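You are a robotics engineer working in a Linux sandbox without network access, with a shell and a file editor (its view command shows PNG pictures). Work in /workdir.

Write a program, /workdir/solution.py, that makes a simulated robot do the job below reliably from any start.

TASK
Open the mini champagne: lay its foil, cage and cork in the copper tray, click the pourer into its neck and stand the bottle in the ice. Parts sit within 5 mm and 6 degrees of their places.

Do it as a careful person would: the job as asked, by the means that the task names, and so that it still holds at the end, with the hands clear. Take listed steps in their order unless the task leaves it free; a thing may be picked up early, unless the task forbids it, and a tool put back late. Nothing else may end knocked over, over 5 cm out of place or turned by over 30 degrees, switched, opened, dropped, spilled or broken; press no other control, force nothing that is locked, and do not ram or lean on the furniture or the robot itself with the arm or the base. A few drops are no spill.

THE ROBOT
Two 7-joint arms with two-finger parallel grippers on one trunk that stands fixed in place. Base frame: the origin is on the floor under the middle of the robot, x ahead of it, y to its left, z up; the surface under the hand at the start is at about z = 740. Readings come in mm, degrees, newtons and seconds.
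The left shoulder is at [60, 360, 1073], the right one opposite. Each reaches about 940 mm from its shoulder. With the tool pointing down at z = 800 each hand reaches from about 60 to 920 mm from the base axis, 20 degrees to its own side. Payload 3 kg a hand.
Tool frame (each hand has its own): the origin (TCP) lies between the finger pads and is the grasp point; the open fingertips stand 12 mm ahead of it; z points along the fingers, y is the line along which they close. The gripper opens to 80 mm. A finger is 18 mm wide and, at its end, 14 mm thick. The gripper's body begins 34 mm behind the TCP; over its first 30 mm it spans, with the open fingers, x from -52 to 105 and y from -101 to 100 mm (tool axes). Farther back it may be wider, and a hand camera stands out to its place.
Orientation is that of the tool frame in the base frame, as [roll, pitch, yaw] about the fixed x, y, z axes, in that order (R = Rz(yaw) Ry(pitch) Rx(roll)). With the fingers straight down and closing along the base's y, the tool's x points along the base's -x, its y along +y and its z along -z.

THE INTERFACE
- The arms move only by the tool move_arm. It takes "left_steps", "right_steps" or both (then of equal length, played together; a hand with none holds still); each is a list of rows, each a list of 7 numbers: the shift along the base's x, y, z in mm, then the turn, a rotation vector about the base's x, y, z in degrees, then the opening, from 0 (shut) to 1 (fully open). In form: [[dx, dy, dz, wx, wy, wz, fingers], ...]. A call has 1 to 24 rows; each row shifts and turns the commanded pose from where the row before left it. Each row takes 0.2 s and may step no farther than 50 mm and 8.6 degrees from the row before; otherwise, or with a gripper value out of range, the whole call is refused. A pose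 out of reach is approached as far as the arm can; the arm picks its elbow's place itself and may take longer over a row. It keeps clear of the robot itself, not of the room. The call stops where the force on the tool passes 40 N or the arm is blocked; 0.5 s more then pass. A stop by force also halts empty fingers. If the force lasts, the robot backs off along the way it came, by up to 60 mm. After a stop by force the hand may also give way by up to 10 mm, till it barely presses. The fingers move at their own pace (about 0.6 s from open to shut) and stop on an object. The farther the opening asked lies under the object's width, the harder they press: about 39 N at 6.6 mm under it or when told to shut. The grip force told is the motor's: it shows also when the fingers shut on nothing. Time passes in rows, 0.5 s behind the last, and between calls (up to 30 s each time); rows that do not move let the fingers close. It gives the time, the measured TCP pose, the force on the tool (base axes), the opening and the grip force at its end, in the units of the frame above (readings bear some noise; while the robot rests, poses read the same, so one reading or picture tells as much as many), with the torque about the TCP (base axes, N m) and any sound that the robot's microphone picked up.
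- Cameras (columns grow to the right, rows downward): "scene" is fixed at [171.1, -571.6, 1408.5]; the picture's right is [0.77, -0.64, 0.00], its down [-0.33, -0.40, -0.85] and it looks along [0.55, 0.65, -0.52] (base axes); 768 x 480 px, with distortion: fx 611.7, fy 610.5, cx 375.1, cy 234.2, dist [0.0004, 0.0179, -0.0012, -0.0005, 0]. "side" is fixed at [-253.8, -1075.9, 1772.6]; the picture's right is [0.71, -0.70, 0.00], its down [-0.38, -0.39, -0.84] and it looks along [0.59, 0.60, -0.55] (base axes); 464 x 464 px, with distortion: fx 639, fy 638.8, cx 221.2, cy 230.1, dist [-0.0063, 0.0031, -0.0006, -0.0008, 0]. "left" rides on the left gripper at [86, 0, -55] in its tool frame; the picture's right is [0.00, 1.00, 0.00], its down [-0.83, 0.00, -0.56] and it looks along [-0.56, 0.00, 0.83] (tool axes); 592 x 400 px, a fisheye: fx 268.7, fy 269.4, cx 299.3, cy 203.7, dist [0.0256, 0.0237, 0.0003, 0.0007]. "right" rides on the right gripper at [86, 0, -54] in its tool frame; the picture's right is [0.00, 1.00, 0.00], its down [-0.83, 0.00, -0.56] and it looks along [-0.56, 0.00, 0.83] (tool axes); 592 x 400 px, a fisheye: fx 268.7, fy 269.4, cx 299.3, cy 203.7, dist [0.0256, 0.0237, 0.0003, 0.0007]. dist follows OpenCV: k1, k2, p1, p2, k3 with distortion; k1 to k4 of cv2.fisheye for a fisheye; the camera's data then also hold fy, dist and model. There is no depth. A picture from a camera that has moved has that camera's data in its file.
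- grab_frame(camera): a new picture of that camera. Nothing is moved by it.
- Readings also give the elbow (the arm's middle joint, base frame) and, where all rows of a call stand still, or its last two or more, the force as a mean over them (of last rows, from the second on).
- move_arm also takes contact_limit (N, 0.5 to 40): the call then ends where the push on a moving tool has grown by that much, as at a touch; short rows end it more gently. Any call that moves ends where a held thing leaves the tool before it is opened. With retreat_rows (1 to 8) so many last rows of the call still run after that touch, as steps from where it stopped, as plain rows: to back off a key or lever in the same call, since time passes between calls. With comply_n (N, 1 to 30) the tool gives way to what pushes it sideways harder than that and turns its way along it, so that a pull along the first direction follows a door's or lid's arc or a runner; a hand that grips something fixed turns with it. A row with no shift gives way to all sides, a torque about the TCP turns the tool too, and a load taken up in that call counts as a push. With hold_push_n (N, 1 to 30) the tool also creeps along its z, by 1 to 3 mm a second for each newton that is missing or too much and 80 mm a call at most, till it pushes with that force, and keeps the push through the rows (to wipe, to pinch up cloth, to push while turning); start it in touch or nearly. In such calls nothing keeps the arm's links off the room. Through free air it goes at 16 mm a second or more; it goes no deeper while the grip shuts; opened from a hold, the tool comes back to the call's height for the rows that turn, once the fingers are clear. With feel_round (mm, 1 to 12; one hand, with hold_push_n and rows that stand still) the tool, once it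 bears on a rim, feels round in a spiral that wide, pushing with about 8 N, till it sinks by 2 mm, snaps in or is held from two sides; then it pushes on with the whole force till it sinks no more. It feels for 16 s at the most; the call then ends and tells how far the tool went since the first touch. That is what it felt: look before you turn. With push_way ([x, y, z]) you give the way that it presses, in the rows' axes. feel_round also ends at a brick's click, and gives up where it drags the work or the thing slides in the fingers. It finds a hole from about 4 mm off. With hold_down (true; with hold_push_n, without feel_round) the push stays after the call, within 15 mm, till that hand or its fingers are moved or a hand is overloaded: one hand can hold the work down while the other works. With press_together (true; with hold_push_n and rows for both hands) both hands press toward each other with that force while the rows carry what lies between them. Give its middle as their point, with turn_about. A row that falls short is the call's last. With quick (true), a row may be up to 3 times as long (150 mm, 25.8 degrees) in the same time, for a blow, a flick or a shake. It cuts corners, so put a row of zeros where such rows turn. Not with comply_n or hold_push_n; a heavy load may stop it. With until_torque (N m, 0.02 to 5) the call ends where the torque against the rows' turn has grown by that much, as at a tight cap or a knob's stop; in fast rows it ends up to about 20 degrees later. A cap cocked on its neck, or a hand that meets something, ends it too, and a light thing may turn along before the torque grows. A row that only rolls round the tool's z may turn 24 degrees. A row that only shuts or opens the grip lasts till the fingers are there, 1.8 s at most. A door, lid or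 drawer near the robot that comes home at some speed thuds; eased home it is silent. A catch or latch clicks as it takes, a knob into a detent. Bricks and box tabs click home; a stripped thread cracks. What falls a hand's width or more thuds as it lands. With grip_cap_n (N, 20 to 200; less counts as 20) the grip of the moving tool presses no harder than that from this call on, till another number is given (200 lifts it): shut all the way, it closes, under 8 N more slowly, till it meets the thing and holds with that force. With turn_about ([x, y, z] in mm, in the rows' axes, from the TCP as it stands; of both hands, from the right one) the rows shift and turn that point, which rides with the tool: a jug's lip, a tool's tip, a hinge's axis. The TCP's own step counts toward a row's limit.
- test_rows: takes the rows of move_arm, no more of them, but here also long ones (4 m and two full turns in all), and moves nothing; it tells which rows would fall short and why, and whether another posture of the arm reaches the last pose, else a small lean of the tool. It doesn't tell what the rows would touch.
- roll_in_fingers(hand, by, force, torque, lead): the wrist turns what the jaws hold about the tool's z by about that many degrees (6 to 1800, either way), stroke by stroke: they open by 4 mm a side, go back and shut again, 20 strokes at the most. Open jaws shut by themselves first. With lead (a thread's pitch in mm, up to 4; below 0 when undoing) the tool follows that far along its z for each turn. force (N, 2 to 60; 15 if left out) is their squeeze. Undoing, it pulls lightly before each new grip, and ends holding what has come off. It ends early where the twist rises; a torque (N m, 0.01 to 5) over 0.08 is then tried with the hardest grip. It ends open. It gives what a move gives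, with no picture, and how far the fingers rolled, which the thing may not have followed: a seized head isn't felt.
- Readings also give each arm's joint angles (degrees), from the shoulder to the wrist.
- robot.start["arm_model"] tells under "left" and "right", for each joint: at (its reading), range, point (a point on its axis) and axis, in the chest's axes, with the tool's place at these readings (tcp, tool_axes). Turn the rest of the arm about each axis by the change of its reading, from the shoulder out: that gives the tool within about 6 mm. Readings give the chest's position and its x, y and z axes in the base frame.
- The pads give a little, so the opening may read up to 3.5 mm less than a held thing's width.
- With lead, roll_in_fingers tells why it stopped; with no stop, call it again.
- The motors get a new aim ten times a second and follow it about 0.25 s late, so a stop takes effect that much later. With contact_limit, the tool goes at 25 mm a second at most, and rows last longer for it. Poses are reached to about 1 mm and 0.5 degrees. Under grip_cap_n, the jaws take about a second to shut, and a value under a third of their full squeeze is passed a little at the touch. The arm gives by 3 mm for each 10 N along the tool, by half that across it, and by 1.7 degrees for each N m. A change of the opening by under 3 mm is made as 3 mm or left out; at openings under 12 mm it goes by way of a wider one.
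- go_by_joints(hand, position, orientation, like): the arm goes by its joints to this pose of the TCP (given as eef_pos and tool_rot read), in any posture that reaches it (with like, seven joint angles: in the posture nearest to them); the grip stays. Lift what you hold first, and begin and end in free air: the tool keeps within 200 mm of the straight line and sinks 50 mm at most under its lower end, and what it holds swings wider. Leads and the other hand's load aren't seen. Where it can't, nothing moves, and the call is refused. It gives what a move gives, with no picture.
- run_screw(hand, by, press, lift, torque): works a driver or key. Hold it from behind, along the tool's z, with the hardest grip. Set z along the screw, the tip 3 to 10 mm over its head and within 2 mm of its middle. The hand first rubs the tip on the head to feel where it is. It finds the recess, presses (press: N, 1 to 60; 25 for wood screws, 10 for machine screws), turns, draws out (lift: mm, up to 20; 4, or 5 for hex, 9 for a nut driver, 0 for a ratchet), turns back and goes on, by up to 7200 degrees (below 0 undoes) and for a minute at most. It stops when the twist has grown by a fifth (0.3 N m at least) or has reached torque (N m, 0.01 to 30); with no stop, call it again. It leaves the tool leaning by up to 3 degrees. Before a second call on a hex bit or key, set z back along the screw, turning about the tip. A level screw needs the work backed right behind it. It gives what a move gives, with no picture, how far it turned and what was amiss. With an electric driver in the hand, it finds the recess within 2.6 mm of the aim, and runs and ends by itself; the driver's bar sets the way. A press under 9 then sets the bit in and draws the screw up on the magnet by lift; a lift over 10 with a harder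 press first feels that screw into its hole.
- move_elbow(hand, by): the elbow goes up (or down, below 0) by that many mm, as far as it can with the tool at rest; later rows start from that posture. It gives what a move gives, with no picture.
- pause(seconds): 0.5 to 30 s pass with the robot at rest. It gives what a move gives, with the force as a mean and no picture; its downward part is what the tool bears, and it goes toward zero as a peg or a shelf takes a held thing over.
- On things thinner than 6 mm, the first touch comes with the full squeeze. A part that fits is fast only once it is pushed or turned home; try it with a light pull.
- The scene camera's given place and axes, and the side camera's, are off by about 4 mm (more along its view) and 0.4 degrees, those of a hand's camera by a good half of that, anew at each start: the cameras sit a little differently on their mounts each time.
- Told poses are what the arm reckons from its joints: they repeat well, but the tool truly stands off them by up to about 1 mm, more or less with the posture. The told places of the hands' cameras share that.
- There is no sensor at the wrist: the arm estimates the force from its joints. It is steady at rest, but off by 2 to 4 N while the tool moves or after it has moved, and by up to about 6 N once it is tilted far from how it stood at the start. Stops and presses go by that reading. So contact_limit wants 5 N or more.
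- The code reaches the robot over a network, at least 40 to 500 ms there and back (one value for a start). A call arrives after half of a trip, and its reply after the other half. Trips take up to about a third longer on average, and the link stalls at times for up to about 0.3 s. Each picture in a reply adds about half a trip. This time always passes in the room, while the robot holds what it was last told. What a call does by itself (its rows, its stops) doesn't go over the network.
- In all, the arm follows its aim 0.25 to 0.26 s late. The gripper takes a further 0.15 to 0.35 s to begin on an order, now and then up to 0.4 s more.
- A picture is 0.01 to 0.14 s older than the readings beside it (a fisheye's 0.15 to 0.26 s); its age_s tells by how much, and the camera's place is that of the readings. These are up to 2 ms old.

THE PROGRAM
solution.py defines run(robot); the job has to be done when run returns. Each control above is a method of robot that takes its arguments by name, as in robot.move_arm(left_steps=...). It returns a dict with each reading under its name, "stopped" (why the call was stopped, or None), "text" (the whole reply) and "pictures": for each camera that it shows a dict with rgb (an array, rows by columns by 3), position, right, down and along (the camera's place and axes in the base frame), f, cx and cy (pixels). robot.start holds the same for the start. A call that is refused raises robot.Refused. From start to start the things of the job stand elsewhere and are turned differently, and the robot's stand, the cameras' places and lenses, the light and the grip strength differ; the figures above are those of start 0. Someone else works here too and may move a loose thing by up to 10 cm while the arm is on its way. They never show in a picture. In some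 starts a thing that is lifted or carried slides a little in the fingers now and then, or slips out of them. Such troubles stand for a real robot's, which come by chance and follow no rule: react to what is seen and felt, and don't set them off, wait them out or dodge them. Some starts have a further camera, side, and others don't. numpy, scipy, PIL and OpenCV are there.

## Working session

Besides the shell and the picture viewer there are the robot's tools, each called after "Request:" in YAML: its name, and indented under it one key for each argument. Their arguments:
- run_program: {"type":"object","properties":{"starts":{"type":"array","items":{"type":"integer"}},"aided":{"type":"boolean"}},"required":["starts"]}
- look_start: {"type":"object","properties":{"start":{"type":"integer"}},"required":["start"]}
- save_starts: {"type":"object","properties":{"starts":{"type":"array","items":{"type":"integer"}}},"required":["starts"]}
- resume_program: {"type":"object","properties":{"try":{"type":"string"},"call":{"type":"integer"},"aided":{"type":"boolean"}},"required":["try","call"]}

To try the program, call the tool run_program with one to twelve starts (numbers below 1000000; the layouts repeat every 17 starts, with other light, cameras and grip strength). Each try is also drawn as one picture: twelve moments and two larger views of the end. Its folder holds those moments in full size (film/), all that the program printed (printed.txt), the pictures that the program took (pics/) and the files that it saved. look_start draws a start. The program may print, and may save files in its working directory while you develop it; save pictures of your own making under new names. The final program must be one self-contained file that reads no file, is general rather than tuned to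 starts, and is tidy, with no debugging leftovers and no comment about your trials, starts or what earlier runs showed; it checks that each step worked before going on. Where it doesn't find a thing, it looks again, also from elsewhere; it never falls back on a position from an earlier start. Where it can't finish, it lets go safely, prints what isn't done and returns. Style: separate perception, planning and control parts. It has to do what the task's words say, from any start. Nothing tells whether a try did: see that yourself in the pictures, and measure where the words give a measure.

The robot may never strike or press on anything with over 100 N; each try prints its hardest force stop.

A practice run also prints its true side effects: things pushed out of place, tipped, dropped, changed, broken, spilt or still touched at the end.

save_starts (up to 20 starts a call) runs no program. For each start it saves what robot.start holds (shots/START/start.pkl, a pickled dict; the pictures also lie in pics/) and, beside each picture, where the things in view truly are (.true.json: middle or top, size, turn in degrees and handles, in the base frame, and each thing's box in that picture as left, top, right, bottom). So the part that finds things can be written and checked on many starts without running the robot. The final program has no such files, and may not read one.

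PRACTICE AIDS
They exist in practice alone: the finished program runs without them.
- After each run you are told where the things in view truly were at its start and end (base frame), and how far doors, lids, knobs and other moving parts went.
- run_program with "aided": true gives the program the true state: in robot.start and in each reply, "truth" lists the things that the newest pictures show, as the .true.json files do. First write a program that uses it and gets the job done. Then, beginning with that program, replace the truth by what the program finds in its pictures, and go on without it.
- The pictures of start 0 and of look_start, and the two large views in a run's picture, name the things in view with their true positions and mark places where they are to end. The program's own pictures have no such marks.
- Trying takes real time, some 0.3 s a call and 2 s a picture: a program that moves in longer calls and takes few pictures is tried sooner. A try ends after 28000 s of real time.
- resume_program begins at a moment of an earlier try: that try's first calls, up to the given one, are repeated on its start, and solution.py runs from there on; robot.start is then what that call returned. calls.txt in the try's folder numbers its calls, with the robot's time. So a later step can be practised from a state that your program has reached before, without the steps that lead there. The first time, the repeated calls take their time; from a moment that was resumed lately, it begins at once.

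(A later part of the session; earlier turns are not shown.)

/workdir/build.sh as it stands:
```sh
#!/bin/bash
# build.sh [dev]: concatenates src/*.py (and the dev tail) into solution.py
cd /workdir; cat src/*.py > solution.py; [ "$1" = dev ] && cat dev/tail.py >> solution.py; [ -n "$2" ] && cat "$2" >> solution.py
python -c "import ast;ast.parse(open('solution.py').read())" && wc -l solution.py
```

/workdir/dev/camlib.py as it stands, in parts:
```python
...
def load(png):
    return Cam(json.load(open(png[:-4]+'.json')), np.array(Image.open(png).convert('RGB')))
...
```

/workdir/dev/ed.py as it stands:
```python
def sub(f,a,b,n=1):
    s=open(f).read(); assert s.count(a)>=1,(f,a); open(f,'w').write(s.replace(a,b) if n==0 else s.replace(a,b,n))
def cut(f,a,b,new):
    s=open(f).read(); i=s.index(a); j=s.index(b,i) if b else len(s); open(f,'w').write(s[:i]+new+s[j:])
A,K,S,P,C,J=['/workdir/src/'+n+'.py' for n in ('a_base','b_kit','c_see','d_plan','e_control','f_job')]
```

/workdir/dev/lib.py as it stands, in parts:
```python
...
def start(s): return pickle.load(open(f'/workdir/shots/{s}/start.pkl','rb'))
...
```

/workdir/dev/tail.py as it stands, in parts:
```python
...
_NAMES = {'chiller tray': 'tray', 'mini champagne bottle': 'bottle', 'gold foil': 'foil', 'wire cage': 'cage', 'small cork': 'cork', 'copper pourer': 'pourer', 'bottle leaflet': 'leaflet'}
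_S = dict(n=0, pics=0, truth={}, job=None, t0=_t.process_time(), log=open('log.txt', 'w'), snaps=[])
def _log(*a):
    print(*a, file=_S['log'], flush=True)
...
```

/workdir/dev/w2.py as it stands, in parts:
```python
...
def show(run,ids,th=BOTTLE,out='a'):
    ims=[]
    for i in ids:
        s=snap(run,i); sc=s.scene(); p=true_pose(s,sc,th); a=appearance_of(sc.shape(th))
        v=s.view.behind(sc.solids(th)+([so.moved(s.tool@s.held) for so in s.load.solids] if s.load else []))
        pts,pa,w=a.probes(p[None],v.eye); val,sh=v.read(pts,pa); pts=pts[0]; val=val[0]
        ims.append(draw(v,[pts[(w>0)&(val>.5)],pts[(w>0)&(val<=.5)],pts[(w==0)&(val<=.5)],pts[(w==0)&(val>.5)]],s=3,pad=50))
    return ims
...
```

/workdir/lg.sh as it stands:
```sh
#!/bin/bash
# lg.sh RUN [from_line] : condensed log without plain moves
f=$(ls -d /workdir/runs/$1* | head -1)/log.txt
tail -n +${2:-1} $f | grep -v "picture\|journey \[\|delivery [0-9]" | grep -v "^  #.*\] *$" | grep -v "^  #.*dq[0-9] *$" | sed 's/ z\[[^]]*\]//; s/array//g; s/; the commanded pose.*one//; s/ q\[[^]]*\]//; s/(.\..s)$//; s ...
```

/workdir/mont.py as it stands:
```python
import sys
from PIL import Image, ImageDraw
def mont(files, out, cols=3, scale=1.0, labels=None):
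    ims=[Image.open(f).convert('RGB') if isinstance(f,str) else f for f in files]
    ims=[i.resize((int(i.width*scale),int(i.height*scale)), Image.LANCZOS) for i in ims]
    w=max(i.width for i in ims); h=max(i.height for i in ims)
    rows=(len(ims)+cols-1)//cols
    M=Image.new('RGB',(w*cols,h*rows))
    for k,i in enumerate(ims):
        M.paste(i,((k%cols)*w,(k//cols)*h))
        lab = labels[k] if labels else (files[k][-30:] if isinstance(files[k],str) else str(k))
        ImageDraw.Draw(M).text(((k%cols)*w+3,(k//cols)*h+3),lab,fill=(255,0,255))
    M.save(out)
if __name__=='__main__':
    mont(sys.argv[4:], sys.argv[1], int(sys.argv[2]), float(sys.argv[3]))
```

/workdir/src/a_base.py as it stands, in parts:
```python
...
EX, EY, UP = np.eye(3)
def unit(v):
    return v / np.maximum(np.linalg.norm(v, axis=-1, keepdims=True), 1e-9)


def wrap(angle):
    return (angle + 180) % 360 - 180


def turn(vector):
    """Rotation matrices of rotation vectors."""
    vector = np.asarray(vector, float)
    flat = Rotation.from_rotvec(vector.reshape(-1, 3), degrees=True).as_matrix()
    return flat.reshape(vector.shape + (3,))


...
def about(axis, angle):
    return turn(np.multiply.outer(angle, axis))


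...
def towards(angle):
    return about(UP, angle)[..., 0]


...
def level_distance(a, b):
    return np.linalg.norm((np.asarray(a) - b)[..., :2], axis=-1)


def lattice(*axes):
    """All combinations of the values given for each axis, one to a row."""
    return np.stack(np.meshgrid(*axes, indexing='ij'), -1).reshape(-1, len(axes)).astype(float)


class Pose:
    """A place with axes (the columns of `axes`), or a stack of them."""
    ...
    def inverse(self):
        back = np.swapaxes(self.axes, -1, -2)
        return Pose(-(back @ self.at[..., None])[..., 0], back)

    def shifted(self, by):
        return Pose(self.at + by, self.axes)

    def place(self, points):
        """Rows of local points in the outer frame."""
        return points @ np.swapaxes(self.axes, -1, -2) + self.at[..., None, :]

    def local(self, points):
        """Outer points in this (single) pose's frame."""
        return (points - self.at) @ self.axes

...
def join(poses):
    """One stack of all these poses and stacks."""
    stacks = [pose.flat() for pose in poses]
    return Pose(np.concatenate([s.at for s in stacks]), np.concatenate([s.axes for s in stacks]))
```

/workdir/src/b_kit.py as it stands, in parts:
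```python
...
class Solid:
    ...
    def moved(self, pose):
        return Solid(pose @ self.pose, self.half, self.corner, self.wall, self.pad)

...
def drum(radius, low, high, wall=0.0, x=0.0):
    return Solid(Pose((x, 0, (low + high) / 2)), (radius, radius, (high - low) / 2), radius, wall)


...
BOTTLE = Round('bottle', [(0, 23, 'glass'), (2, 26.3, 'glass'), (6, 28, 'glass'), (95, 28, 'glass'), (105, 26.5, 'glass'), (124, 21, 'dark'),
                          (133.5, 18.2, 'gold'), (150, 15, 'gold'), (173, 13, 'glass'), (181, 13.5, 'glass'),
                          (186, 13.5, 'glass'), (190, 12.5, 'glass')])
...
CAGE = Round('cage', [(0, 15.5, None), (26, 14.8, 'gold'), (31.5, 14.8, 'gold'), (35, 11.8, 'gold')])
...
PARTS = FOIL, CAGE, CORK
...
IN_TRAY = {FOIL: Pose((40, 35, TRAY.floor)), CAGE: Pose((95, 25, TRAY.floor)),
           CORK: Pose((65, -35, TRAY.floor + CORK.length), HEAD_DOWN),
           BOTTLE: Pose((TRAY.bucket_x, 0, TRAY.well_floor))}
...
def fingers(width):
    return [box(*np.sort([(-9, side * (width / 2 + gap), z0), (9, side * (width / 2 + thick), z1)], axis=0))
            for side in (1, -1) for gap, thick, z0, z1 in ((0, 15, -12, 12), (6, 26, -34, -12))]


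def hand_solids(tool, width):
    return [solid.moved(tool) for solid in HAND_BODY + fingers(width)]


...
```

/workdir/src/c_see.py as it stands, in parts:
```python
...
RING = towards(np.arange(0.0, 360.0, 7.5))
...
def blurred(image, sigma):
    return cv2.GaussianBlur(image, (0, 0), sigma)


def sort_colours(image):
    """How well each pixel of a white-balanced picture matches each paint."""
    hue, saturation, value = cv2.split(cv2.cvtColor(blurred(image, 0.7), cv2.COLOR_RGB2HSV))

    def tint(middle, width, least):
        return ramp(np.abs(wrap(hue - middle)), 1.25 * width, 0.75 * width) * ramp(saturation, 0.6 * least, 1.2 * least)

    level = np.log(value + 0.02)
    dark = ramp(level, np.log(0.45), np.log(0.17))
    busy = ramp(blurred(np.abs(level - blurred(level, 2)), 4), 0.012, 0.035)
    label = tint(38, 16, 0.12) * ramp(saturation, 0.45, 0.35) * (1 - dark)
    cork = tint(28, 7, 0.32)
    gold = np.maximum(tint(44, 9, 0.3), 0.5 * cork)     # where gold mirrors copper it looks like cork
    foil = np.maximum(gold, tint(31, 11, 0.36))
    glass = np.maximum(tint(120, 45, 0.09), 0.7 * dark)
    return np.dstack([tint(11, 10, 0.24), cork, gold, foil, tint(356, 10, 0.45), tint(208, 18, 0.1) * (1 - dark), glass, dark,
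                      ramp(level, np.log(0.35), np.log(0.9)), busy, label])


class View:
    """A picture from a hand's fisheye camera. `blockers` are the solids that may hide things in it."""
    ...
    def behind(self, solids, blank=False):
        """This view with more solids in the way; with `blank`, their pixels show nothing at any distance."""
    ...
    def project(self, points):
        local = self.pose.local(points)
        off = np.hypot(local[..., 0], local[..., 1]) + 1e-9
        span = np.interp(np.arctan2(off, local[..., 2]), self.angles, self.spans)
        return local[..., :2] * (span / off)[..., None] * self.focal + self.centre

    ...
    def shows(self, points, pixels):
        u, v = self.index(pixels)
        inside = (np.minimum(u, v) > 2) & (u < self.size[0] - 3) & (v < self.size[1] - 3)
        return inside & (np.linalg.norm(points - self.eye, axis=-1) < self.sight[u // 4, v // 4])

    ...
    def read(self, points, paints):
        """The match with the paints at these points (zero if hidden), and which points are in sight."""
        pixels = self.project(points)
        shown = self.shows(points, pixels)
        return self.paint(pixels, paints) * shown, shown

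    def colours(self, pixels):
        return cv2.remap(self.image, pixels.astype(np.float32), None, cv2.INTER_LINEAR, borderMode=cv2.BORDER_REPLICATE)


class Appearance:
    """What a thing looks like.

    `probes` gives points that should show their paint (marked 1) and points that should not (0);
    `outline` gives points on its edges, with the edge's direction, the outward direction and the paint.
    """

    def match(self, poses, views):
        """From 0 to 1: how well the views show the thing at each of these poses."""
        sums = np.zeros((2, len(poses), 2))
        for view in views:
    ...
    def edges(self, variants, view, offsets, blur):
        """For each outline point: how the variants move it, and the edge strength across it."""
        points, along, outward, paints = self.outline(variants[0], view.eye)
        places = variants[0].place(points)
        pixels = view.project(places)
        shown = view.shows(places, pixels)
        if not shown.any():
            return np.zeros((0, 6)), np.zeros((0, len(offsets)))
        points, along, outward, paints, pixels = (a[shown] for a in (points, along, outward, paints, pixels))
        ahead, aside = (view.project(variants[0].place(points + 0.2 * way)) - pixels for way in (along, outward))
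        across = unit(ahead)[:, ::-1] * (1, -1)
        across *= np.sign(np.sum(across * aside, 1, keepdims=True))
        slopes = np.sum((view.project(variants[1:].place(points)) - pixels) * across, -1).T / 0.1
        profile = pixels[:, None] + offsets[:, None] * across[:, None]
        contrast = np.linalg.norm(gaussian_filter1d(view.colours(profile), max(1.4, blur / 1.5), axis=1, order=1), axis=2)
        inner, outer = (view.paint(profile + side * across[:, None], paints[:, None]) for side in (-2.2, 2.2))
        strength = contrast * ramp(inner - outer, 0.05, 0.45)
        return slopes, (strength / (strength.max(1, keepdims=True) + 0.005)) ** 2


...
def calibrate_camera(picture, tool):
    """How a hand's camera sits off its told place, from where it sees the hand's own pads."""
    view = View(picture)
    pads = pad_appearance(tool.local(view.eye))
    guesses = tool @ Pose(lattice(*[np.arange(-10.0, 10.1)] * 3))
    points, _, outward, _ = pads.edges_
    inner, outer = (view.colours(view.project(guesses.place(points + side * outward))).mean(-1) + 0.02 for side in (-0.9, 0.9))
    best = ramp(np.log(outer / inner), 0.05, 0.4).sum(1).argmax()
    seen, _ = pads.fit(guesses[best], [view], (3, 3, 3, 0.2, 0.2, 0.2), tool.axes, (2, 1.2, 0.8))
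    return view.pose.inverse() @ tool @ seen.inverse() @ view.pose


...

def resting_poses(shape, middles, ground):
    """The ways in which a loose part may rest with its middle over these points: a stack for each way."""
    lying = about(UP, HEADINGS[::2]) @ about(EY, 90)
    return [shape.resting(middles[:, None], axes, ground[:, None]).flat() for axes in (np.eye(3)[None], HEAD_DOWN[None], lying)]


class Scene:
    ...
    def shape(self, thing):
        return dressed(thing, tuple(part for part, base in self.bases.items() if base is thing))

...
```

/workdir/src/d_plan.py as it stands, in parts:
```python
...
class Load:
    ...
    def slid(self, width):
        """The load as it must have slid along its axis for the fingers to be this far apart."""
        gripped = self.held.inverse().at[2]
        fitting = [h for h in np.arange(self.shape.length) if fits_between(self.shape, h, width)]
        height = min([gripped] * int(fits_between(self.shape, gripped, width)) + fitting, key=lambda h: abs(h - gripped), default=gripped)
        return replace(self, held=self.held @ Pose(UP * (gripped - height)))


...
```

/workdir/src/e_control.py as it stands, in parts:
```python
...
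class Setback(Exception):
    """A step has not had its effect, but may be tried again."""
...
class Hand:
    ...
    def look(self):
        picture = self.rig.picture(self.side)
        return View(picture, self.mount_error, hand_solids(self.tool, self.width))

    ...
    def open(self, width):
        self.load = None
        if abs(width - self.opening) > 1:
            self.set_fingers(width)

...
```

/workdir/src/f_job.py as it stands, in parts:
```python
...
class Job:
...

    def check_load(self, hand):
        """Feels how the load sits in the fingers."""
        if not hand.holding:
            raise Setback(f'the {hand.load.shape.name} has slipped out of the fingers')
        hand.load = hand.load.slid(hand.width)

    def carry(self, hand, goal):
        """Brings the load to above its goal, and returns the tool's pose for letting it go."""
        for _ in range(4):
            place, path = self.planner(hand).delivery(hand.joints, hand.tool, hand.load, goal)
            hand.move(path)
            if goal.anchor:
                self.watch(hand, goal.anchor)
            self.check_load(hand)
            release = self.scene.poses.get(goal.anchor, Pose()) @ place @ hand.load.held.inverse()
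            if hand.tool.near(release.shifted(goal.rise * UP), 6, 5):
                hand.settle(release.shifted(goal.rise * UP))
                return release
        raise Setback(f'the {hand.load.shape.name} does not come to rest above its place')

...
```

```bash
cd /workdir/dev; export OMP_NUM_THREADS=1 OPENBLAS_NUM_THREADS=1; cat > /tmp/e.py <<'E'
from ed import *
sub(S,"def resting_poses(",'''def wire_match(view, poses, points, along):
    """For each pose: how many of the points lie on a thin grey line that runs `along`."""
    places = poses.place(points)
    pixels = view.project(places)
    across = unit(view.project(poses.place(points + 0.5 * along)) - pixels)[..., ::-1] * (1, -1)
    red, _, blue = cv2.split(np.log(blurred(view.image, 0.7) + 0.05))
    cues = np.dstack([blue, -0.5 * blue, blue - red])       # lighter, darker or greyer than what is behind it
    on, left, right = (sampled(cues, pixels + side * across) for side in (0, -2.5, 2.5))
    ridge = np.maximum(on - np.maximum(left, right), 0).max(-1)
    return np.sum(np.tanh(ridge / 0.14) * view.shows(places, pixels), 1)


def cage_twist(pose, view):
    """By how much a cage in the fingers is turned about its axis from this pose. Its two rings tell where its legs are to be sought."""
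    around, crown, twists = np.cross(UP, RING), Pose(34.5 * UP), np.arange(-40.0, 40.1)
    ways = np.stack([unit(np.cross(pose.z, view.eye - pose.at)), pose.z])
    poses = pose.shifted(lattice(np.arange(-2, 2.1, 0.25), np.arange(-12, 5, 0.4)) @ ways)
    pose = poses[wire_match(view, poses, 10.5 * RING + crown.at, around).argmax()]
    view = view.behind([drum(14, 24, 35).moved(pose)])
    poses = pose @ crown @ Pose(axes=turn(lattice(*[np.arange(-12, 12.1, 0.75)] * 2, [0]))) @ crown.inverse()
    pose = poses[wire_match(view, poses, 15.2 * RING + 0.7 * UP, around).argmax()]
    legs = 15.2 * towards(np.arange(45.0, 360, 90))[:, None] + np.outer(np.linspace(3, 29, 20), UP)
    matches = wire_match(view, pose @ Pose(axes=about(UP, twists)), legs.reshape(-1, 3), UP)
    return twists[np.argmax(gaussian_filter1d(matches, 1) - 0.2 * np.abs(twists))]


def resting_poses(''')
sub(S,"def sort_colours(",'''def sampled(image, pixels):
    return cv2.remap(image, pixels.astype(np.float32), None, cv2.INTER_LINEAR, borderMode=cv2.BORDER_REPLICATE)


def sort_colours(''')
cut(S,"\n    def colours(self, pixels):","\n\nclass Appearance:","")
sub(S,"view.colours(profile)","sampled(view.image, profile)")
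sub(S,"view.colours(view.project(","sampled(view.image, view.project(")
cut(J,"    def check_load(","    def carry(",'''    def check_load(self, hand):
        """Feels how the load sits in the fingers. A cage may also have rolled in them, which its wires show."""
        if not hand.holding:
            raise Setback(f'the {hand.load.shape.name} has slipped out of the fingers')
        hand.load = load = hand.load.slid(hand.width)
        if load.shape is CAGE:
            twist = cage_twist(hand.tool @ load.held, hand.look())
            hand.load = replace(load, held=load.held @ Pose(axes=about(UP, twist)))

''')
sub(J,"goal.rise * UP), 6, 5):","goal.rise * UP), 6, 3.5):")
E
PYTHONPATH=. python /tmp/e.py; cat > /tmp/t.py <<'E'
exec(open('lib.py').read())
D=[(run,View(pic,Pose(*m),hand_solids(Pose(*tool),w)),Pose(*tool)@Pose(*held),t,Pose(*tool)) for run,pic,m,tool,w,held,t in pickle.load(open('wire.pkl','rb'))]
t0=time.time(); print(np.array([wrap(p.yaw+cage_twist(p,v)-t['yaw']) for run,v,p,t,tool in D]).round().astype(int),(time.time()-t0)/len(D))
E
python /tmp/t.py; cd ..; cat >> dev/tail.py <<'E'
_ct = cage_twist
def cage_twist(pose, view):
    r = _ct(pose, view); t = _S['truth'].get('cage'); _log(f"    twist {r} " + (f"err {wrap(pose.yaw + r - t['yaw']):.1f}" if t else '')); return r
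E
./build.sh dev; cat dev/score.py
```

```text
[ 0  1  6  3  0  1  1  1  1 -2 -4  2  1  1  2  0  2 -2  1  1] 0.04136567115783692
2264 solution.py
# score.py < lines "name tx ty tyaw | bx by byaw | foil x y | cage x y yaw | cork x y"
import sys,numpy as np
for l in sys.stdin:
    n,*v=l.replace('|',' ').split()
    if not v: continue
    v=list(map(float,v)); t=np.array(v[:2]); a=np.radians(v[2]); R=np.array([[np.cos(a),-np.sin(a)],[np.sin(a),np.cos(a)]])
    e=lambda p,q:R.T@(np.array(p)-t)-q; w=lambda y:(y-v[2]+180)%360-180
    E=[e(v[3:5],(-55,0)),e(v[6:8],(40,35)),e(v[8:10],(95,25)),e(v[11:13],(65,-35))]
    print(n,' '.join(f"{k} {np.hypot(*x):.1f} ({x[0]:.1f},{x[1]:.1f})" for k,x in zip(('bottle','foil','cage','cork'),E)),f'yaws {w(v[5]):.0f} {w(v[10]):.0f}')
```

```bash
cd /workdir; ls runs/040_start117 runs/040_start117/film | head -40; ls runs/0*start14 | head; du -sh runs; df -h /workdir | tail -1
```

```text
runs/040_start117:
calls.txt
film
film.png
log.txt
pics
printed.txt
snaps.pkl
solution.py

runs/040_start117/film:
00_0s.png
01_22s.png
02_45s.png
03_75s.png
04_100s.png
05_121s.png
06_159s.png
07_191s.png
08_229s.png
09_286s.png
10_340s.png
11_393s.png
calls.txt
film
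film.png
iklog.pkl
pics
printed.txt
solution.py
1.5G	runs
/dev/vda        252G  3.4G   78G   5% /
```

```bash
cd /workdir; cat >> dev/tail.py <<'E'
_run3 = run
def run(robot):
    _run3(robot)
    if not robot.start.get('truth'): return
    T = {}
    for s in _S['snaps']: T.update(s['truth'])
    for t in robot.grab_frame(camera='scene').get('truth') or []: T[_NAMES.get(t['name'], t['name'])] = t
    tray = Pose(T['tray']['centre'], about(UP, T['tray']['yaw']))
    out = [f"{p.name} {level_distance(tray.local(np.array(T[p.name]['centre'], float)), IN_TRAY[p].at):.1f}/z{T[p.name]['centre'][2]:.0f}/t{T[p.name].get('tilt')}" for p in (*PARTS, BOTTLE) if p.name in T]
    line = 'SCORE ' + ' '.join(out) + ' yaws ' + ' '.join(f"{wrap(T[n]['yaw'] - T['tray']['yaw']):.0f}" for n in ('cage', 'bottle') if n in T) + f" pourer z{T['pourer']['centre'][2]:.0f}"
    print(line); _log(line)
E
./build.sh dev
```

```text
2275 solution.py
```

Request:
run_program:
  starts: [112,113,116,122,125,128,111,118]
  aided: true

```text
start 112: the program ran to its end; ended at 504 s after 245 calls; force stops 0; side effects: none; picture: runs/048_start112/film.png
truly, at the start (base frame, mm): chiller tray middle [733.0, -139.0, 788.0], turned -72.0 degrees; mini champagne bottle middle [714.0, 91.0, 835.0], turned 119.0 degrees; gold foil middle [714.0, 91.0, 932.0], turned 119.0 degrees; copper pourer middle [585.0, -40.0, 777.0], turned -90.0 degrees
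truly, at the end (base frame, mm): chiller tray middle [733.0, -139.0, 788.0], turned -72.0 degrees; mini champagne bottle middle [715.0, -89.0, 851.0], turned -75.0 degrees; gold foil middle [780.0, -166.0, 765.0], turned 88.0 degrees; wire cage middle [786.0, -222.0, 761.0], turned -70.0 degrees; small cork middle [720.0, -211.0, 761.0], turned -158.0 degrees; copper pourer middle [715.0, -89.0, 962.0], turned 89.0 degrees
The job is done.
calls 244 pictures 39 cpu 83s time 503s
rss 471
SCORE foil 1.4/z765/t0 cage 0.4/z761/t0 cork 0.7/z761/t180 bottle 2.5/z851/t0 yaws 2 -3 pourer z962

start 113: the program ran to its end; ended at 703 s after 321 calls; force stops 0; side effects: none; picture: runs/048_start113/film.png
truly, at the start (base frame, mm): chiller tray middle [766.0, -71.0, 788.0], turned -95.0 degrees; mini champagne bottle middle [669.0, 194.0, 835.0], turned -52.0 degrees; gold foil middle [669.0, 194.0, 932.0], turned -52.0 degrees; copper pourer middle [585.0, -40.0, 777.0], turned -90.0 degrees
truly, at the end (base frame, mm): chiller tray middle [766.0, -71.0, 788.0], turned -95.0 degrees; mini champagne bottle middle [772.0, -16.0, 851.0], turned 3.0 degrees; gold foil middle [798.0, -114.0, 765.0], turned -12.0 degrees; wire cage middle [783.0, -168.0, 761.0], turned -93.0 degrees; small cork middle [726.0, -133.0, 761.0], turned 30.0 degrees; copper pourer middle [772.0, -16.0, 962.0], turned -96.0 degrees
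Trying again, since the left arm has no clear way.
The job is done.
calls 320 pictures 51 cpu 123s time 703s
rss 480
SCORE foil 0.6/z765/t0 cage 0.4/z761/t0 cork 0.6/z761/t180 bottle 1.2/z851/t0 yaws 2 98 pourer z962

start 116: the program ran to its end; ended at 153 s after 89 calls; force stops 0; side effects: mini is still touched; picture: runs/048_start116/film.png
truly, at the start (base frame, mm): chiller tray middle [798.0, -154.0, 788.0], turned -82.0 degrees; mini champagne bottle middle [730.0, 74.0, 835.0], turned -167.0 degrees; gold foil middle [730.0, 74.0, 932.0], turned -167.0 degrees; copper pourer middle [585.0, -40.0, 777.0], turned -90.0 degrees
truly, at the end (base frame, mm): chiller tray middle [798.0, -154.0, 788.0], turned -82.0 degrees; mini champagne bottle middle [545.0, 160.0, 814.0], turned -151.0 degrees; gold foil middle [485.0, 211.0, 869.0], turned -151.0 degrees; copper pourer middle [585.0, -40.0, 777.0], turned -90.0 degrees
Stopped, since the bottle is nowhere to be seen. Not done: take hold of the bottle; lay the foil in the tray; lay the cage in the tray; lay the cork in the tray; click the pourer into the neck; see that the parts are still in place; stand the bottle in the ice; see that the pourer still holds; check the finished tray; move the hands clear.
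calls 88 pictures 19 cpu 31s time 153s
rss 356
SCORE foil 533.4/z869/t55 bottle 357.1/z814/t55 yaws -69 pourer z777

start 122: the program ran to its end; ended at 568 s after 276 calls; force stops 0; side effects: none; picture: runs/048_start122/film.png
truly, at the start (base frame, mm): chiller tray middle [751.0, -59.0, 788.0], turned -176.0 degrees; mini champagne bottle middle [621.0, 134.0, 835.0], turned -165.0 degrees; gold foil middle [621.0, 134.0, 932.0], turned -165.0 degrees; copper pourer middle [585.0, -40.0, 777.0], turned -90.0 degrees
truly, at the end (base frame, mm): chiller tray middle [751.0, -59.0, 788.0], turned -176.0 degrees; mini champagne bottle middle [803.0, -53.0, 851.0], turned -170.0 degrees; gold foil middle [713.0, -98.0, 765.0], turned -171.0 degrees; wire cage middle [662.0, -91.0, 761.0], turned -177.0 degrees; small cork middle [685.0, -29.0, 761.0], turned -101.0 degrees; copper pourer middle [803.0, -53.0, 962.0], turned -76.0 degrees
The job is done.
calls 275 pictures 44 cpu 90s time 567s
rss 467
SCORE foil 1.4/z765/t0 cage 4.0/z761/t0 cork 1.3/z761/t180 bottle 3.6/z851/t0 yaws -1 6 pourer z962

start 125: the program ran to its end; ended at 408 s after 194 calls; force stops 0; side effects: none; picture: runs/048_start125/film.png
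truly, at the start (base frame, mm): chiller tray middle [784.0, -140.0, 788.0], turned -111.0 degrees; mini champagne bottle middle [729.0, 165.0, 835.0], turned -103.0 degrees; gold foil middle [729.0, 165.0, 932.0], turned -103.0 degrees; copper pourer middle [635.0, -90.0, 777.0], turned -90.0 degrees
truly, at the end (base frame, mm): chiller tray middle [784.0, -140.0, 788.0], turned -111.0 degrees; mini champagne bottle middle [803.0, -87.0, 851.0], turned -108.0 degrees; gold foil middle [803.0, -191.0, 765.0], turned -140.0 degrees; wire cage middle [774.0, -238.0, 761.0], turned -112.0 degrees; small cork middle [727.0, -190.0, 761.0], turned -128.0 degrees; copper pourer middle [803.0, -87.0, 962.0], turned -67.0 degrees
The job is done.
calls 193 pictures 30 cpu 70s time 408s
rss 470
SCORE foil 1.3/z765/t0 cage 0.8/z761/t0 cork 2.1/z761/t180 bottle 1.8/z851/t0 yaws -1 3 pourer z962

start 128: the program ran to its end; ended at 347 s after 198 calls; force stops 0; side effects: mini foil broken; picture: runs/048_start128/film.png
truly, at the start (base frame, mm): chiller tray middle [798.0, -129.0, 788.0], turned -9.0 degrees; mini champagne bottle middle [761.0, 172.0, 835.0], turned -91.0 degrees; gold foil middle [761.0, 172.0, 932.0], turned -91.0 degrees; copper pourer middle [635.0, 10.0, 777.0], turned -90.0 degrees
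truly, at the end (base frame, mm): chiller tray middle [756.0, -146.0, 788.0], turned -30.0 degrees; mini champagne bottle middle [619.0, 150.0, 835.0], turned -93.0 degrees; gold foil middle [801.0, -134.0, 766.0], turned -122.0 degrees; small cork middle [619.0, 150.0, 931.0], turned -93.0 degrees; copper pourer middle [635.0, 10.0, 777.0], turned -90.0 degrees
Trying again, since the foil did not come along with the fingers.
Trying again, since the foil did not come along with the fingers.
Trying again, since the foil did not come along with the fingers.
Trying again, since the foil did not come along with the fingers.
Trying again, since the foil did not come along with the fingers.
Trying again, since the foil did not come along with the fingers.
Trying again, since the foil did not come along with the fingers.
Trying again, since the foil did not come along with the fingers.
Stopped, since there is no way to take the foil. Not done: lay the foil in the tray; lay the cage in the tray; lay the cork in the tray; click the pourer into the neck; see that the parts are still in place; stand the bottle in the ice; see that the pourer still holds; check the finished tray; move the hands clear.
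calls 197 pictures 22 cpu 100s time 347s
rss 396
SCORE foil 7.3/z766/t0 cork 399.6/z931/t0 bottle 283.0/z835/t0 yaws -63 pourer z777

start 111: the program ran to its end; ended at 184 s after 80 calls; force stops 0; side effects: none; picture: runs/048_start111/film.png
truly, at the start (base frame, mm): chiller tray middle [798.0, -129.0, 788.0], turned -9.0 degrees; mini champagne bottle middle [761.0, 172.0, 835.0], turned -91.0 degrees; gold foil middle [761.0, 172.0, 932.0], turned -91.0 degrees; copper pourer middle [635.0, 10.0, 777.0], turned -90.0 degrees
truly, at the end (base frame, mm): chiller tray middle [754.0, -145.0, 788.0], turned -30.0 degrees; mini champagne bottle middle [631.0, 153.0, 835.0], turned -81.0 degrees; gold foil middle [807.0, -134.0, 765.0], turned -107.0 degrees; wire cage middle [631.0, 153.0, 933.0], turned -81.0 degrees; small cork middle [631.0, 153.0, 931.0], turned -81.0 degrees; copper pourer middle [635.0, 10.0, 777.0], turned -90.0 degrees
Stopped, since there is no way to take the foil. Not done: lay the foil in the tray; lay the cage in the tray; lay the cork in the tray; click the pourer into the neck; see that the parts are still in place; stand the bottle in the ice; see that the pourer still holds; check the finished tray; move the hands clear.
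calls 79 pictures 12 cpu 78s time 184s
rss 364
SCORE foil 1.1/z765/t0 cage 390.3/z933/t0 cork 395.4/z931/t0 bottle 280.8/z835/t0 yaws -51 -51 pourer z777

start 118: the program ran to its end; ended at 495 s after 243 calls; force stops 0; side effects: none; picture: runs/048_start118/film.png
truly, at the start (base frame, mm): chiller tray middle [772.0, -69.0, 788.0], turned 58.0 degrees; mini champagne bottle middle [771.0, 153.0, 835.0], turned 82.0 degrees; gold foil middle [771.0, 153.0, 932.0], turned 82.0 degrees; copper pourer middle [585.0, -40.0, 777.0], turned -90.0 degrees
truly, at the end (base frame, mm): chiller tray middle [730.0, -84.0, 788.0], turned 58.0 degrees; mini champagne bottle middle [700.0, -130.0, 851.0], turned 56.0 degrees; gold foil middle [722.0, -31.0, 765.0], turned 16.0 degrees; wire cage middle [760.0, 9.0, 761.0], turned 59.0 degrees; small cork middle [794.0, -45.0, 761.0], turned -170.0 degrees; copper pourer middle [700.0, -130.0, 962.0], turned -103.0 degrees
The job is done.
calls 242 pictures 37 cpu 111s time 495s
rss 468
SCORE foil 0.7/z765/t0 cage 1.2/z761/t0 cork 2.4/z761/t180 bottle 1.1/z851/t0 yaws 1 -2 pourer z962
```

```bash
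cd /workdir; ./lg.sh 048_start116 | head -50 | tail -42
```

```text
 !! bottle MOVED by [-2. 0. 4.] now [728. 74. 839.] yaw -167.0 tilt 0
 delivery raised NoWay('there is no clear way to put down the bottle') 
 carry raised NoWay('there is no clear way to put down the bottle') 
 carry [727.4 75.8 823. ] h110 t-90 l-0 
 #26 56s l 14 {'contact_limit': 5} [728.1 75.6 825.5] h110 t-90 l0 F[-0.8 -1. -5.2] w55.0 stopped in row 13 (left hand): touch; the commanded pose now lies on the row's l
 lower 2.5 
 confirm bottle True [729.9 74.5 741.8] y-168.9 ERR [ 0.1 -0.9 1.8] yaw 1.1 tilt 0.3/0 
 confirm bottle True [730. 74.7 741.7] y-165.9 ERR [ 0.1 -0.7 1.7] yaw 4.1 tilt 0.3/0 
 approach bottle cost 1.8 pick [729.6 75.3 824.8] h114 t-90 l-0 anchor None 
 !! bottle MOVED by [0. 0. 4.] now [730. 75. 839.] yaw -170.0 tilt 0
 carry [579.5 120.9 823. ] h120 t-90 l-0 
 #44 81s l 9 {'contact_limit': 5} [580.3 120.8 832.1] h120 t-91 l-1 F[-0.9 -1.5 -1.9] w55.2 stopped in row 3 (left hand): touch; the commanded pose now lies on the row's 
 lower 9.1 
 !! bottle MOVED by [-22. 40. -15.] now [545. 157. 816.] yaw -153.0 tilt 53
 !! bottle MOVED by [ 0. 1. -2.] now [545. 158. 814.] yaw -152.0 tilt 55
 confirm bottle False 
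 find bottle False 
 #50 91s r J [ 422.3 66.3 1020.2] h0 t10 l-0 F[ 1.3 1.9 -2.9] w80.0 dq16 
 confirm bottle False 
 find bottle False 
 confirm bottle False 
 find bottle False 
 confirm bottle False 
 find bottle False 
 confirm bottle False 
 find bottle False 
 confirm bottle False 
 find bottle False 
 confirm bottle False 
 find bottle False 
 #72 125s r J [ 502.4 95.6 1095.6] h-160 t-35 l-0 F[-1.7 3.1 -0.8] w80.0 dq11 
 confirm bottle False 
 find bottle False 
 confirm bottle False 
 find bottle False 
 !! bottle MOVED by [0. 2. 0.] now [545. 160. 814.] yaw -151.0 tilt 55
 confirm bottle False 
 find bottle False 
 confirm bottle False 
 find bottle False 
 approach raised NoWay('the bottle is nowhere to be seen') (10.8s)
SCORE foil 533.4/z869/t55 bottle 357.1/z814/t55 yaws -69 pourer z777
```

View /workdir/runs/048_start116/film.png

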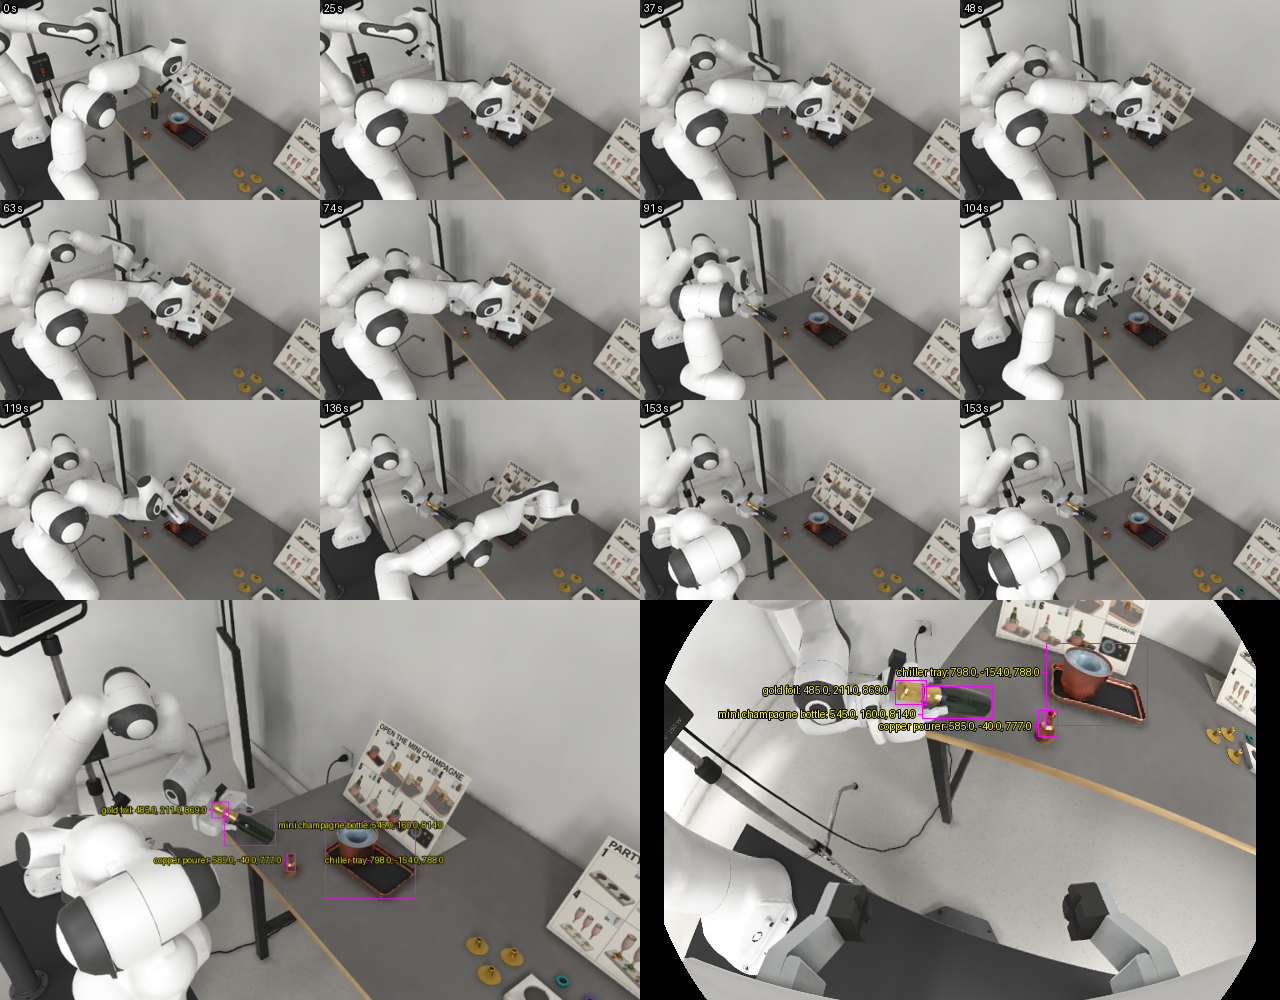

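```bash
cd /workdir; grep -n "" runs/048_start116/log.txt | sed -n '/#36 /,/#49 /p' | cut -c1-210; grep -n -B3 -A12 "lower 7.7" runs/040_start112/log.txt | cut -c1-200
```

```text
48:  #36 68s l 1  [699.  143.4 825.5] h114 t-90 l-0 F[-0.9 -1.6 -1.9] w80.0 q[ 29  52 -26 109 131  92  29]  
49:  #37 72s l 15 {'contact_limit': 7.0} [728.6  75.7 824.6] h114 t-90 l-0 F[-0.4 -2.  -2.3] w80.0 q[ 31  56 -22 100 135  84  32]  
50:  #38 74s l 1 {'grip_cap_n': 200} [728.7  75.8 825.1] h114 t-90 l0 F[-1.9 -1.6 -2.5] w54.5 q[ 31  56 -22 100 135  85  32]  
51:  #39 75s l 1 {'grip_cap_n': 200} [728.7  75.9 825.1] h114 t-90 l0 F[-2.5 -1.7 -2. ] w54.5 q[ 31  56 -22 100 135  85  32]  
52:    !! bottle MOVED by [0. 0. 4.] now [730.  75. 839.] yaw -170.0 tilt 0
53:  #40 76s l 2  [729.1  75.8 829.4] h114 t-90 l0 F[-1.1 -1.7 -6.2] w54.5 q[ 31  55 -23 100 134  84  32]  
54:    delivery 5 (0.3s)
55:  #41 78s l 5  [580.6 120.3 832.3] h120 t-91 l-1 F[ 0.7 -1.8  2.7] w55.2 q[ 34  39 -22 134 138  93  16]  
56:  #42 79s l 1  [580.7 121.1 832.1] h120 t-91 l-0 F[ 0.4  0.  15.4] w55.2 q[ 34  39 -22 134 138  94  16]  
57:  #43 80s l 1  [580.9 120.6 832.2] h120 t-90 l-0 F[ 1.4  0.3 23.2] w55.2 q[ 34  39 -22 134 138  93  16]  
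58:    carry [579.5 120.9 823. ] h120 t-90 l-0 (0.3s)
59:  #44 81s l 9 {'contact_limit': 5} [580.3 120.8 832.1] h120 t-91 l-1 F[-0.9 -1.5 -1.9] w55.2 q[ 33  39 -22 134 138  93  16]  stopped in row 3 (left hand): the force on the tool changed by as much as was aske
60:    lower 9.1 (0.0s)
61:  #45 82s l 1  [580.5 120.7 832.3] h120 t-91 l-0 F[-1.6 -1.5 -1.5] w80.0 q[ 33  39 -22 134 138  93  16]  
62:    !! bottle MOVED by [-22.  40. -15.] now [545. 157. 816.] yaw -153.0 tilt 53
63:  #46 84s l 7  [542.6 186.1 830.6] h120 t-91 l-1 F[-0.2 -4.1 -3. ] w80.0 q[ 30  38 -27 141 130 101  13]  
64:    journey [1] (0.0s)
65:    !! bottle MOVED by [ 0.  1. -2.] now [545. 158. 814.] yaw -152.0 tilt 55
66:  #47 86s l 1  [544.4 184.7 823.8] h120 t-90 l-0 F[-1.2 -2.6 -1.4] w80.0 q[ 29  39 -26 140 130 100  13]  
67:  #49 picture 9 left
34-  #27 54s l 1  [580.1 122.1 831.7] h120 t-90 l-0 F[ 1.   3.2 23.4] w55.0 q[ 21  37 -11 133 133  88  12]  
35-    carry [578.5 122.6 823. ] h120 t-90 l0 (0.2s)
36-  #28 55s l 9 {'contact_limit': 5} [580.1 122.2 830.7] h120 t-90 l-0 F[ 2.   3.5 -0.3] w54.6 q[ 21  37 -11 133 133  88  12]  stopped in row 3 (left hand): the force on the tool changed by as much a
37:    lower 7.7 (0.0s)
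38-  #29 59s r 1  [ 540.2 -390.2 1080.4] h35 t0 l-0 F[ 0.1 -2.9 -1.2] w53.8 q[  1 -12  -4 131  -1  61 -38]  
39-    journey [15] (0.0s)
40-  #30 62s r 15  [591.1 112.  991.9] h-40 t-15 l-0 F[-0.1 -2.7 -1.1] w53.8 q[28 36 14 79  7 69 76]  
41-  #32 picture 8 right
42-    confirm bottle True [573.8 111.9 740.1] y120.4 z[-0. -0.  1.] ERR [-6.7 -5.6 -2. ] yaw -14.6 tilt 0.4/6 (0.1s)
43-    journey [1] (0.0s)
44-  #33 67s r 1  [582.9 102.9 991.3] h-40 t-15 l0 F[-0.5 -0.3 -0.7] w53.8 q[27 33 14 84  8 66 75]  
45-  #35 picture 9 right
46-    confirm bottle True [573.7 111.4 739.9] y120.4 z[-0. -0.  1.] ERR [-6.7 -6.  -2.1] yaw -14.6 tilt 0.3/6 (0.2s)
47-    approach foil cost 0.6 pick [572.7 110.6 942.9] h-40 t-15 l0 anchor tray (4.8s)
48-  #36 72s r 11 {'contact_limit': 7.0} [573.1 110.3 942.7] h-40 t-15 l0 F[ 0.2 -1.2 -1.1] w53.8 q[28 36 14 88  8 60 75]  
49-  #37 74s r 1 {'grip_cap_n': 20} [573.4 110.8 943.2] h-40 t-15 l1 F[ 0.8  0.  -1.4] w35.1 q[28 35 14 88  8 60 75]  
```

```bash
cd /workdir; grep -n "" runs/048_start128/log.txt | sed -n '/approach foil/,$p' | grep -v "picture\|journey" | sed 's/ q\[[^]]*\]//; s/  */ /g' | cut -c1-150 | head -60
```

```text
61: approach foil cost 1.5 pick [618.4 148.9 942.7] h9 t8 l-0 anchor tray (2.9s)
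62: #49 103s r 1 [611.8 147.3 992.5] h9 t7 l-0 F[ 0.5 -0.1 0.1] w52.5 
63: #50 106s r 11 {'contact_limit': 7.0} [618.4 148.9 942.6] h9 t8 l-0 F[ 1. -0.9 1.1] w52.5 
64: #51 107s r 1 {'grip_cap_n': 20} [618.5 149. 942.8] h9 t8 l-0 F[ 1. -0.7 1.1] w33.7 
65: #52 108s r 1 {'grip_cap_n': 20} [618.5 149.1 942.8] h9 t8 l-0 F[ 1.1 -0.9 1.2] w33.7 
66: #53 109s r 2 [618.6 148.8 943.2] h9 t8 l-0 F[ 1.6 -0.7 -4.6] w33.7 
67: #54 110s r 2 [618.9 148.8 945.2] h9 t8 l-0 F[ 1.5 -0.7 -9.7] w33.7 
68: #55 111s r 2 [618.1 149.3 952. ] h9 t8 l-1 F[ 0. -0.1 0.3] w33.0 heard: pop
69: #56 112s r 1 [618.1 149. 951.7] h9 t8 l-0 F[-0.4 -0.3 -0.5] w32.3 
70: #57 115s r 13 [ 618.4 149.6 1007.1] h9 t8 l-0 F[-0.7 -0.3 -0.2] w31.7 heard: pop
71: #58 116s r 1 [ 618.6 148.6 1007.2] h9 t8 l-0 F[-0.7 -0.5 0.3] w53.5 
72: #59 118s r 5 [ 611.8 148. 1056.5] h9 t8 l-0 F[ 0. -1. -0.7] w53.5 
74: #60 121s r 2 [612. 147.2 993.5] h19 t7 l-0 F[-0.4 -1. 1.2] w53.5 
76: confirm bottle True [625.7 151.3 740.4] y-90.7 z[ 0. -0. 1.] ERR [5.8 1.3 0.4] yaw 2.3 tilt 0.1/0 (0.1s)
78: #63 125s r 1 [619.9 148.7 992.9] h19 t7 l0 F[ 0.4 -0.8 0.5] w53.5 
80: confirm bottle True [625.7 150.9 740.4] y-90.7 z[0. 0. 1.] ERR [5.7 1. 0.4] yaw 2.3 tilt 0.1/0 (0.2s)
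81: approach foil cost 1.5 pick [625.8 151.2 943.4] h19 t7 l-0 anchor tray (4.7s)
82: #66 129s r 10 {'contact_limit': 7.0} [625.4 150.4 943. ] h19 t7 l0 F[ 0. -0.6 0.8] w53.5 
83: #67 131s r 1 {'grip_cap_n': 26} [625.7 150.9 943.4] h19 t7 l0 F[-0.6 -1.1 0.8] w32.0 
84: #68 132s r 1 {'grip_cap_n': 26} [625.7 150.9 943.4] h19 t7 l0 F[-0.5 -0.9 0.8] w32.0 
85: #69 133s r 2 [625.8 151.1 946.1] h19 t7 l0 F[-0.3 -0.8 0.2] w32.0 
86: #70 134s r 2 [625.9 151. 949.7] h19 t7 l0 F[-0.7 -0.1 -0.3] w32.0 
87: #71 135s r 2 [626. 151. 951.9] h19 t7 l0 F[-0.1 -0.3 -0.2] w32.0 
88: #72 136s r 2 [625.8 150.9 955.1] h19 t7 l0 F[-0.1 -0.9 0.3] w32.0 
89: #73 137s r 1 [625.9 151. 955.1] h19 t7 l0 F[-0.2 -0.8 0.4] w32.7 
90: #74 140s r 13 [ 625.8 150.9 1007.9] h19 t7 l0 F[ 0. -0.4 -0.5] w32.7 
91: #75 142s r 1 [ 625.9 150.9 1007.8] h19 t7 l0 F[ 0. -0.5 -0.5] w53.8 
92: #76 143s r 5 [ 619.6 147.7 1056.3] h19 t7 l0 F[ 0.4 -1.3 0.2] w53.8 
94: #77 146s r 2 [619.4 150.2 993.7] h19 t7 l-0 F[ 0. -0.2 -0.2] w53.8 
96: confirm bottle True [625.5 150.8 740.4] y-90.7 z[0. 0. 1.] ERR [5.6 0.9 0.4] yaw 2.3 tilt 0.1/0 (0.3s)
97: approach foil cost 1.5 pick [625.7 151. 943.4] h19 t7 l-0 anchor tray (2.5s)
98: #80 148s r 1 [619.4 148.9 993.4] h19 t8 l0 F[ 0.1 -0.5 -0.3] w53.8 
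99: #81 151s r 11 {'contact_limit': 7.0} [626.1 151.6 943.3] h19 t7 l-0 F[0.3 0.4 0.5] w53.8 
100: #82 153s r 1 {'grip_cap_n': 32} [626.4 151.5 944.1] h19 t7 l-0 F[0.2 0.2 0.8] w31.7 
101: #83 154s r 1 {'grip_cap_n': 32} [626.4 151.5 944.1] h19 t7 l-0 F[0.4 0.3 0.7] w31.7 
102: #84 154s r 2 [625.6 151.4 946.2] h19 t7 l-0 F[0.1 0.8 0.5] w31.7 
103: #85 156s r 2 [626. 151.4 950. ] h19 t7 l-0 F[0. 0.2 0. ] w31.7 
104: #86 156s r 2 [625.9 150.9 952.2] h19 t7 l-0 F[0.3 0.4 0.1] w31.7 
105: #87 157s r 2 [626.2 151.1 955.5] h19 t7 l-0 F[-0.2 -0.1 0.1] w31.7 
106: #88 159s r 1 [626.2 151.2 955.4] h19 t7 l-0 F[-0.2 0. 0.1] w33.7 
107: #89 160s r 1 [626.2 151.1 955.4] h19 t7 l-0 F[-0.3 -0.1 0. ] w33.7 
108: #90 163s r 13 [ 626.2 151.4 1008. ] h19 t7 l-0 F[ 0.2 0.2 -0.5] w33.7 
109: #91 164s r 1 [ 626.2 151.4 1008.2] h19 t7 l-0 F[ 0.2 0.3 -0.3] w53.8 
110: #92 166s r 5 [ 620. 149.7 1057.8] h19 t7 l-0 F[ 0.9 -0.6 -0.3] w53.8 
112: #93 169s r 2 [620.2 148.8 993.4] h19 t8 l-0 F[-0.3 -0.1 -0.2] w53.8 
114: confirm bottle True [625.6 150.5 740.4] y-90.7 z[0. 0. 1.] ERR [5.6 0.7 0.4] yaw 2.3 tilt 0.1/0 (0.3s)
115: approach foil cost 1.5 pick [625.7 150.9 943.4] h19 t7 l-0 anchor tray (2.8s)
116: #96 173s r 10 {'contact_limit': 7.0} [625.8 150.4 943.2] h19 t7 l-0 F[-0.6 -1. 0.6] w53.8 
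117: #97 174s r 1 {'grip_cap_n': 200} [625.8 150.6 943.4] h19 t7 l-0 F[-0.6 -0.5 0.5] w31.7 
118: #98 175s r 1 {'grip_cap_n': 200} [625.8 150.5 943.4] h19 t7 l-0 F[-0.6 -0.4 0.6] w31.7 
119: #99 176s r 2 [625.9 150.6 946.6] h19 t7 l-0 F[-0.3 -0.8 -0.3] w31.7 
120: #100 177s r 2 [626.1 150.8 949.1] h19 t7 l-0 F[-0.3 -1. -0.7] w31.7 
121: #101 178s r 2 [626.2 150.5 952.5] h19 t7 l-0 F[ 0.1 -0.4 -0.6] w31.7 
122: #102 179s r 2 [626.1 150.4 954.8] h19 t7 l-0 F[ 0.8 -0.9 -0.5] w31.7 
123: #103 180s r 1 [626.1 150.6 954.9] h19 t7 l-0 F[ 0.6 -0.7 -0.6] w31.7 
124: #104 184s r 13 [ 625.6 150.6 1007.4] h19 t7 l-0 F[-0.1 -0.7 0.5] w31.7 
125: #105 185s r 1 [ 625.6 150.6 1007.4] h19 t7 l-0 F[-0.1 -0.8 0.5] w53.5 
126: #106 186s r 5 [ 619.3 149. 1056.9] h19 t7 l-0 F[ 0.7 -1.3 -0.4] w53.5 
128: #107 190s r 2 [619.8 148.8 993.3] h19 t8 l-0 F[ 0. -0.8 0.2] w53.5 
130: confirm bottle True [625.6 150.6 740.4] y-90.7 z[0. 0. 1.] ERR [5.7 0.7 0.4] yaw 2.3 tilt 0.1/0 (0.3s)
```

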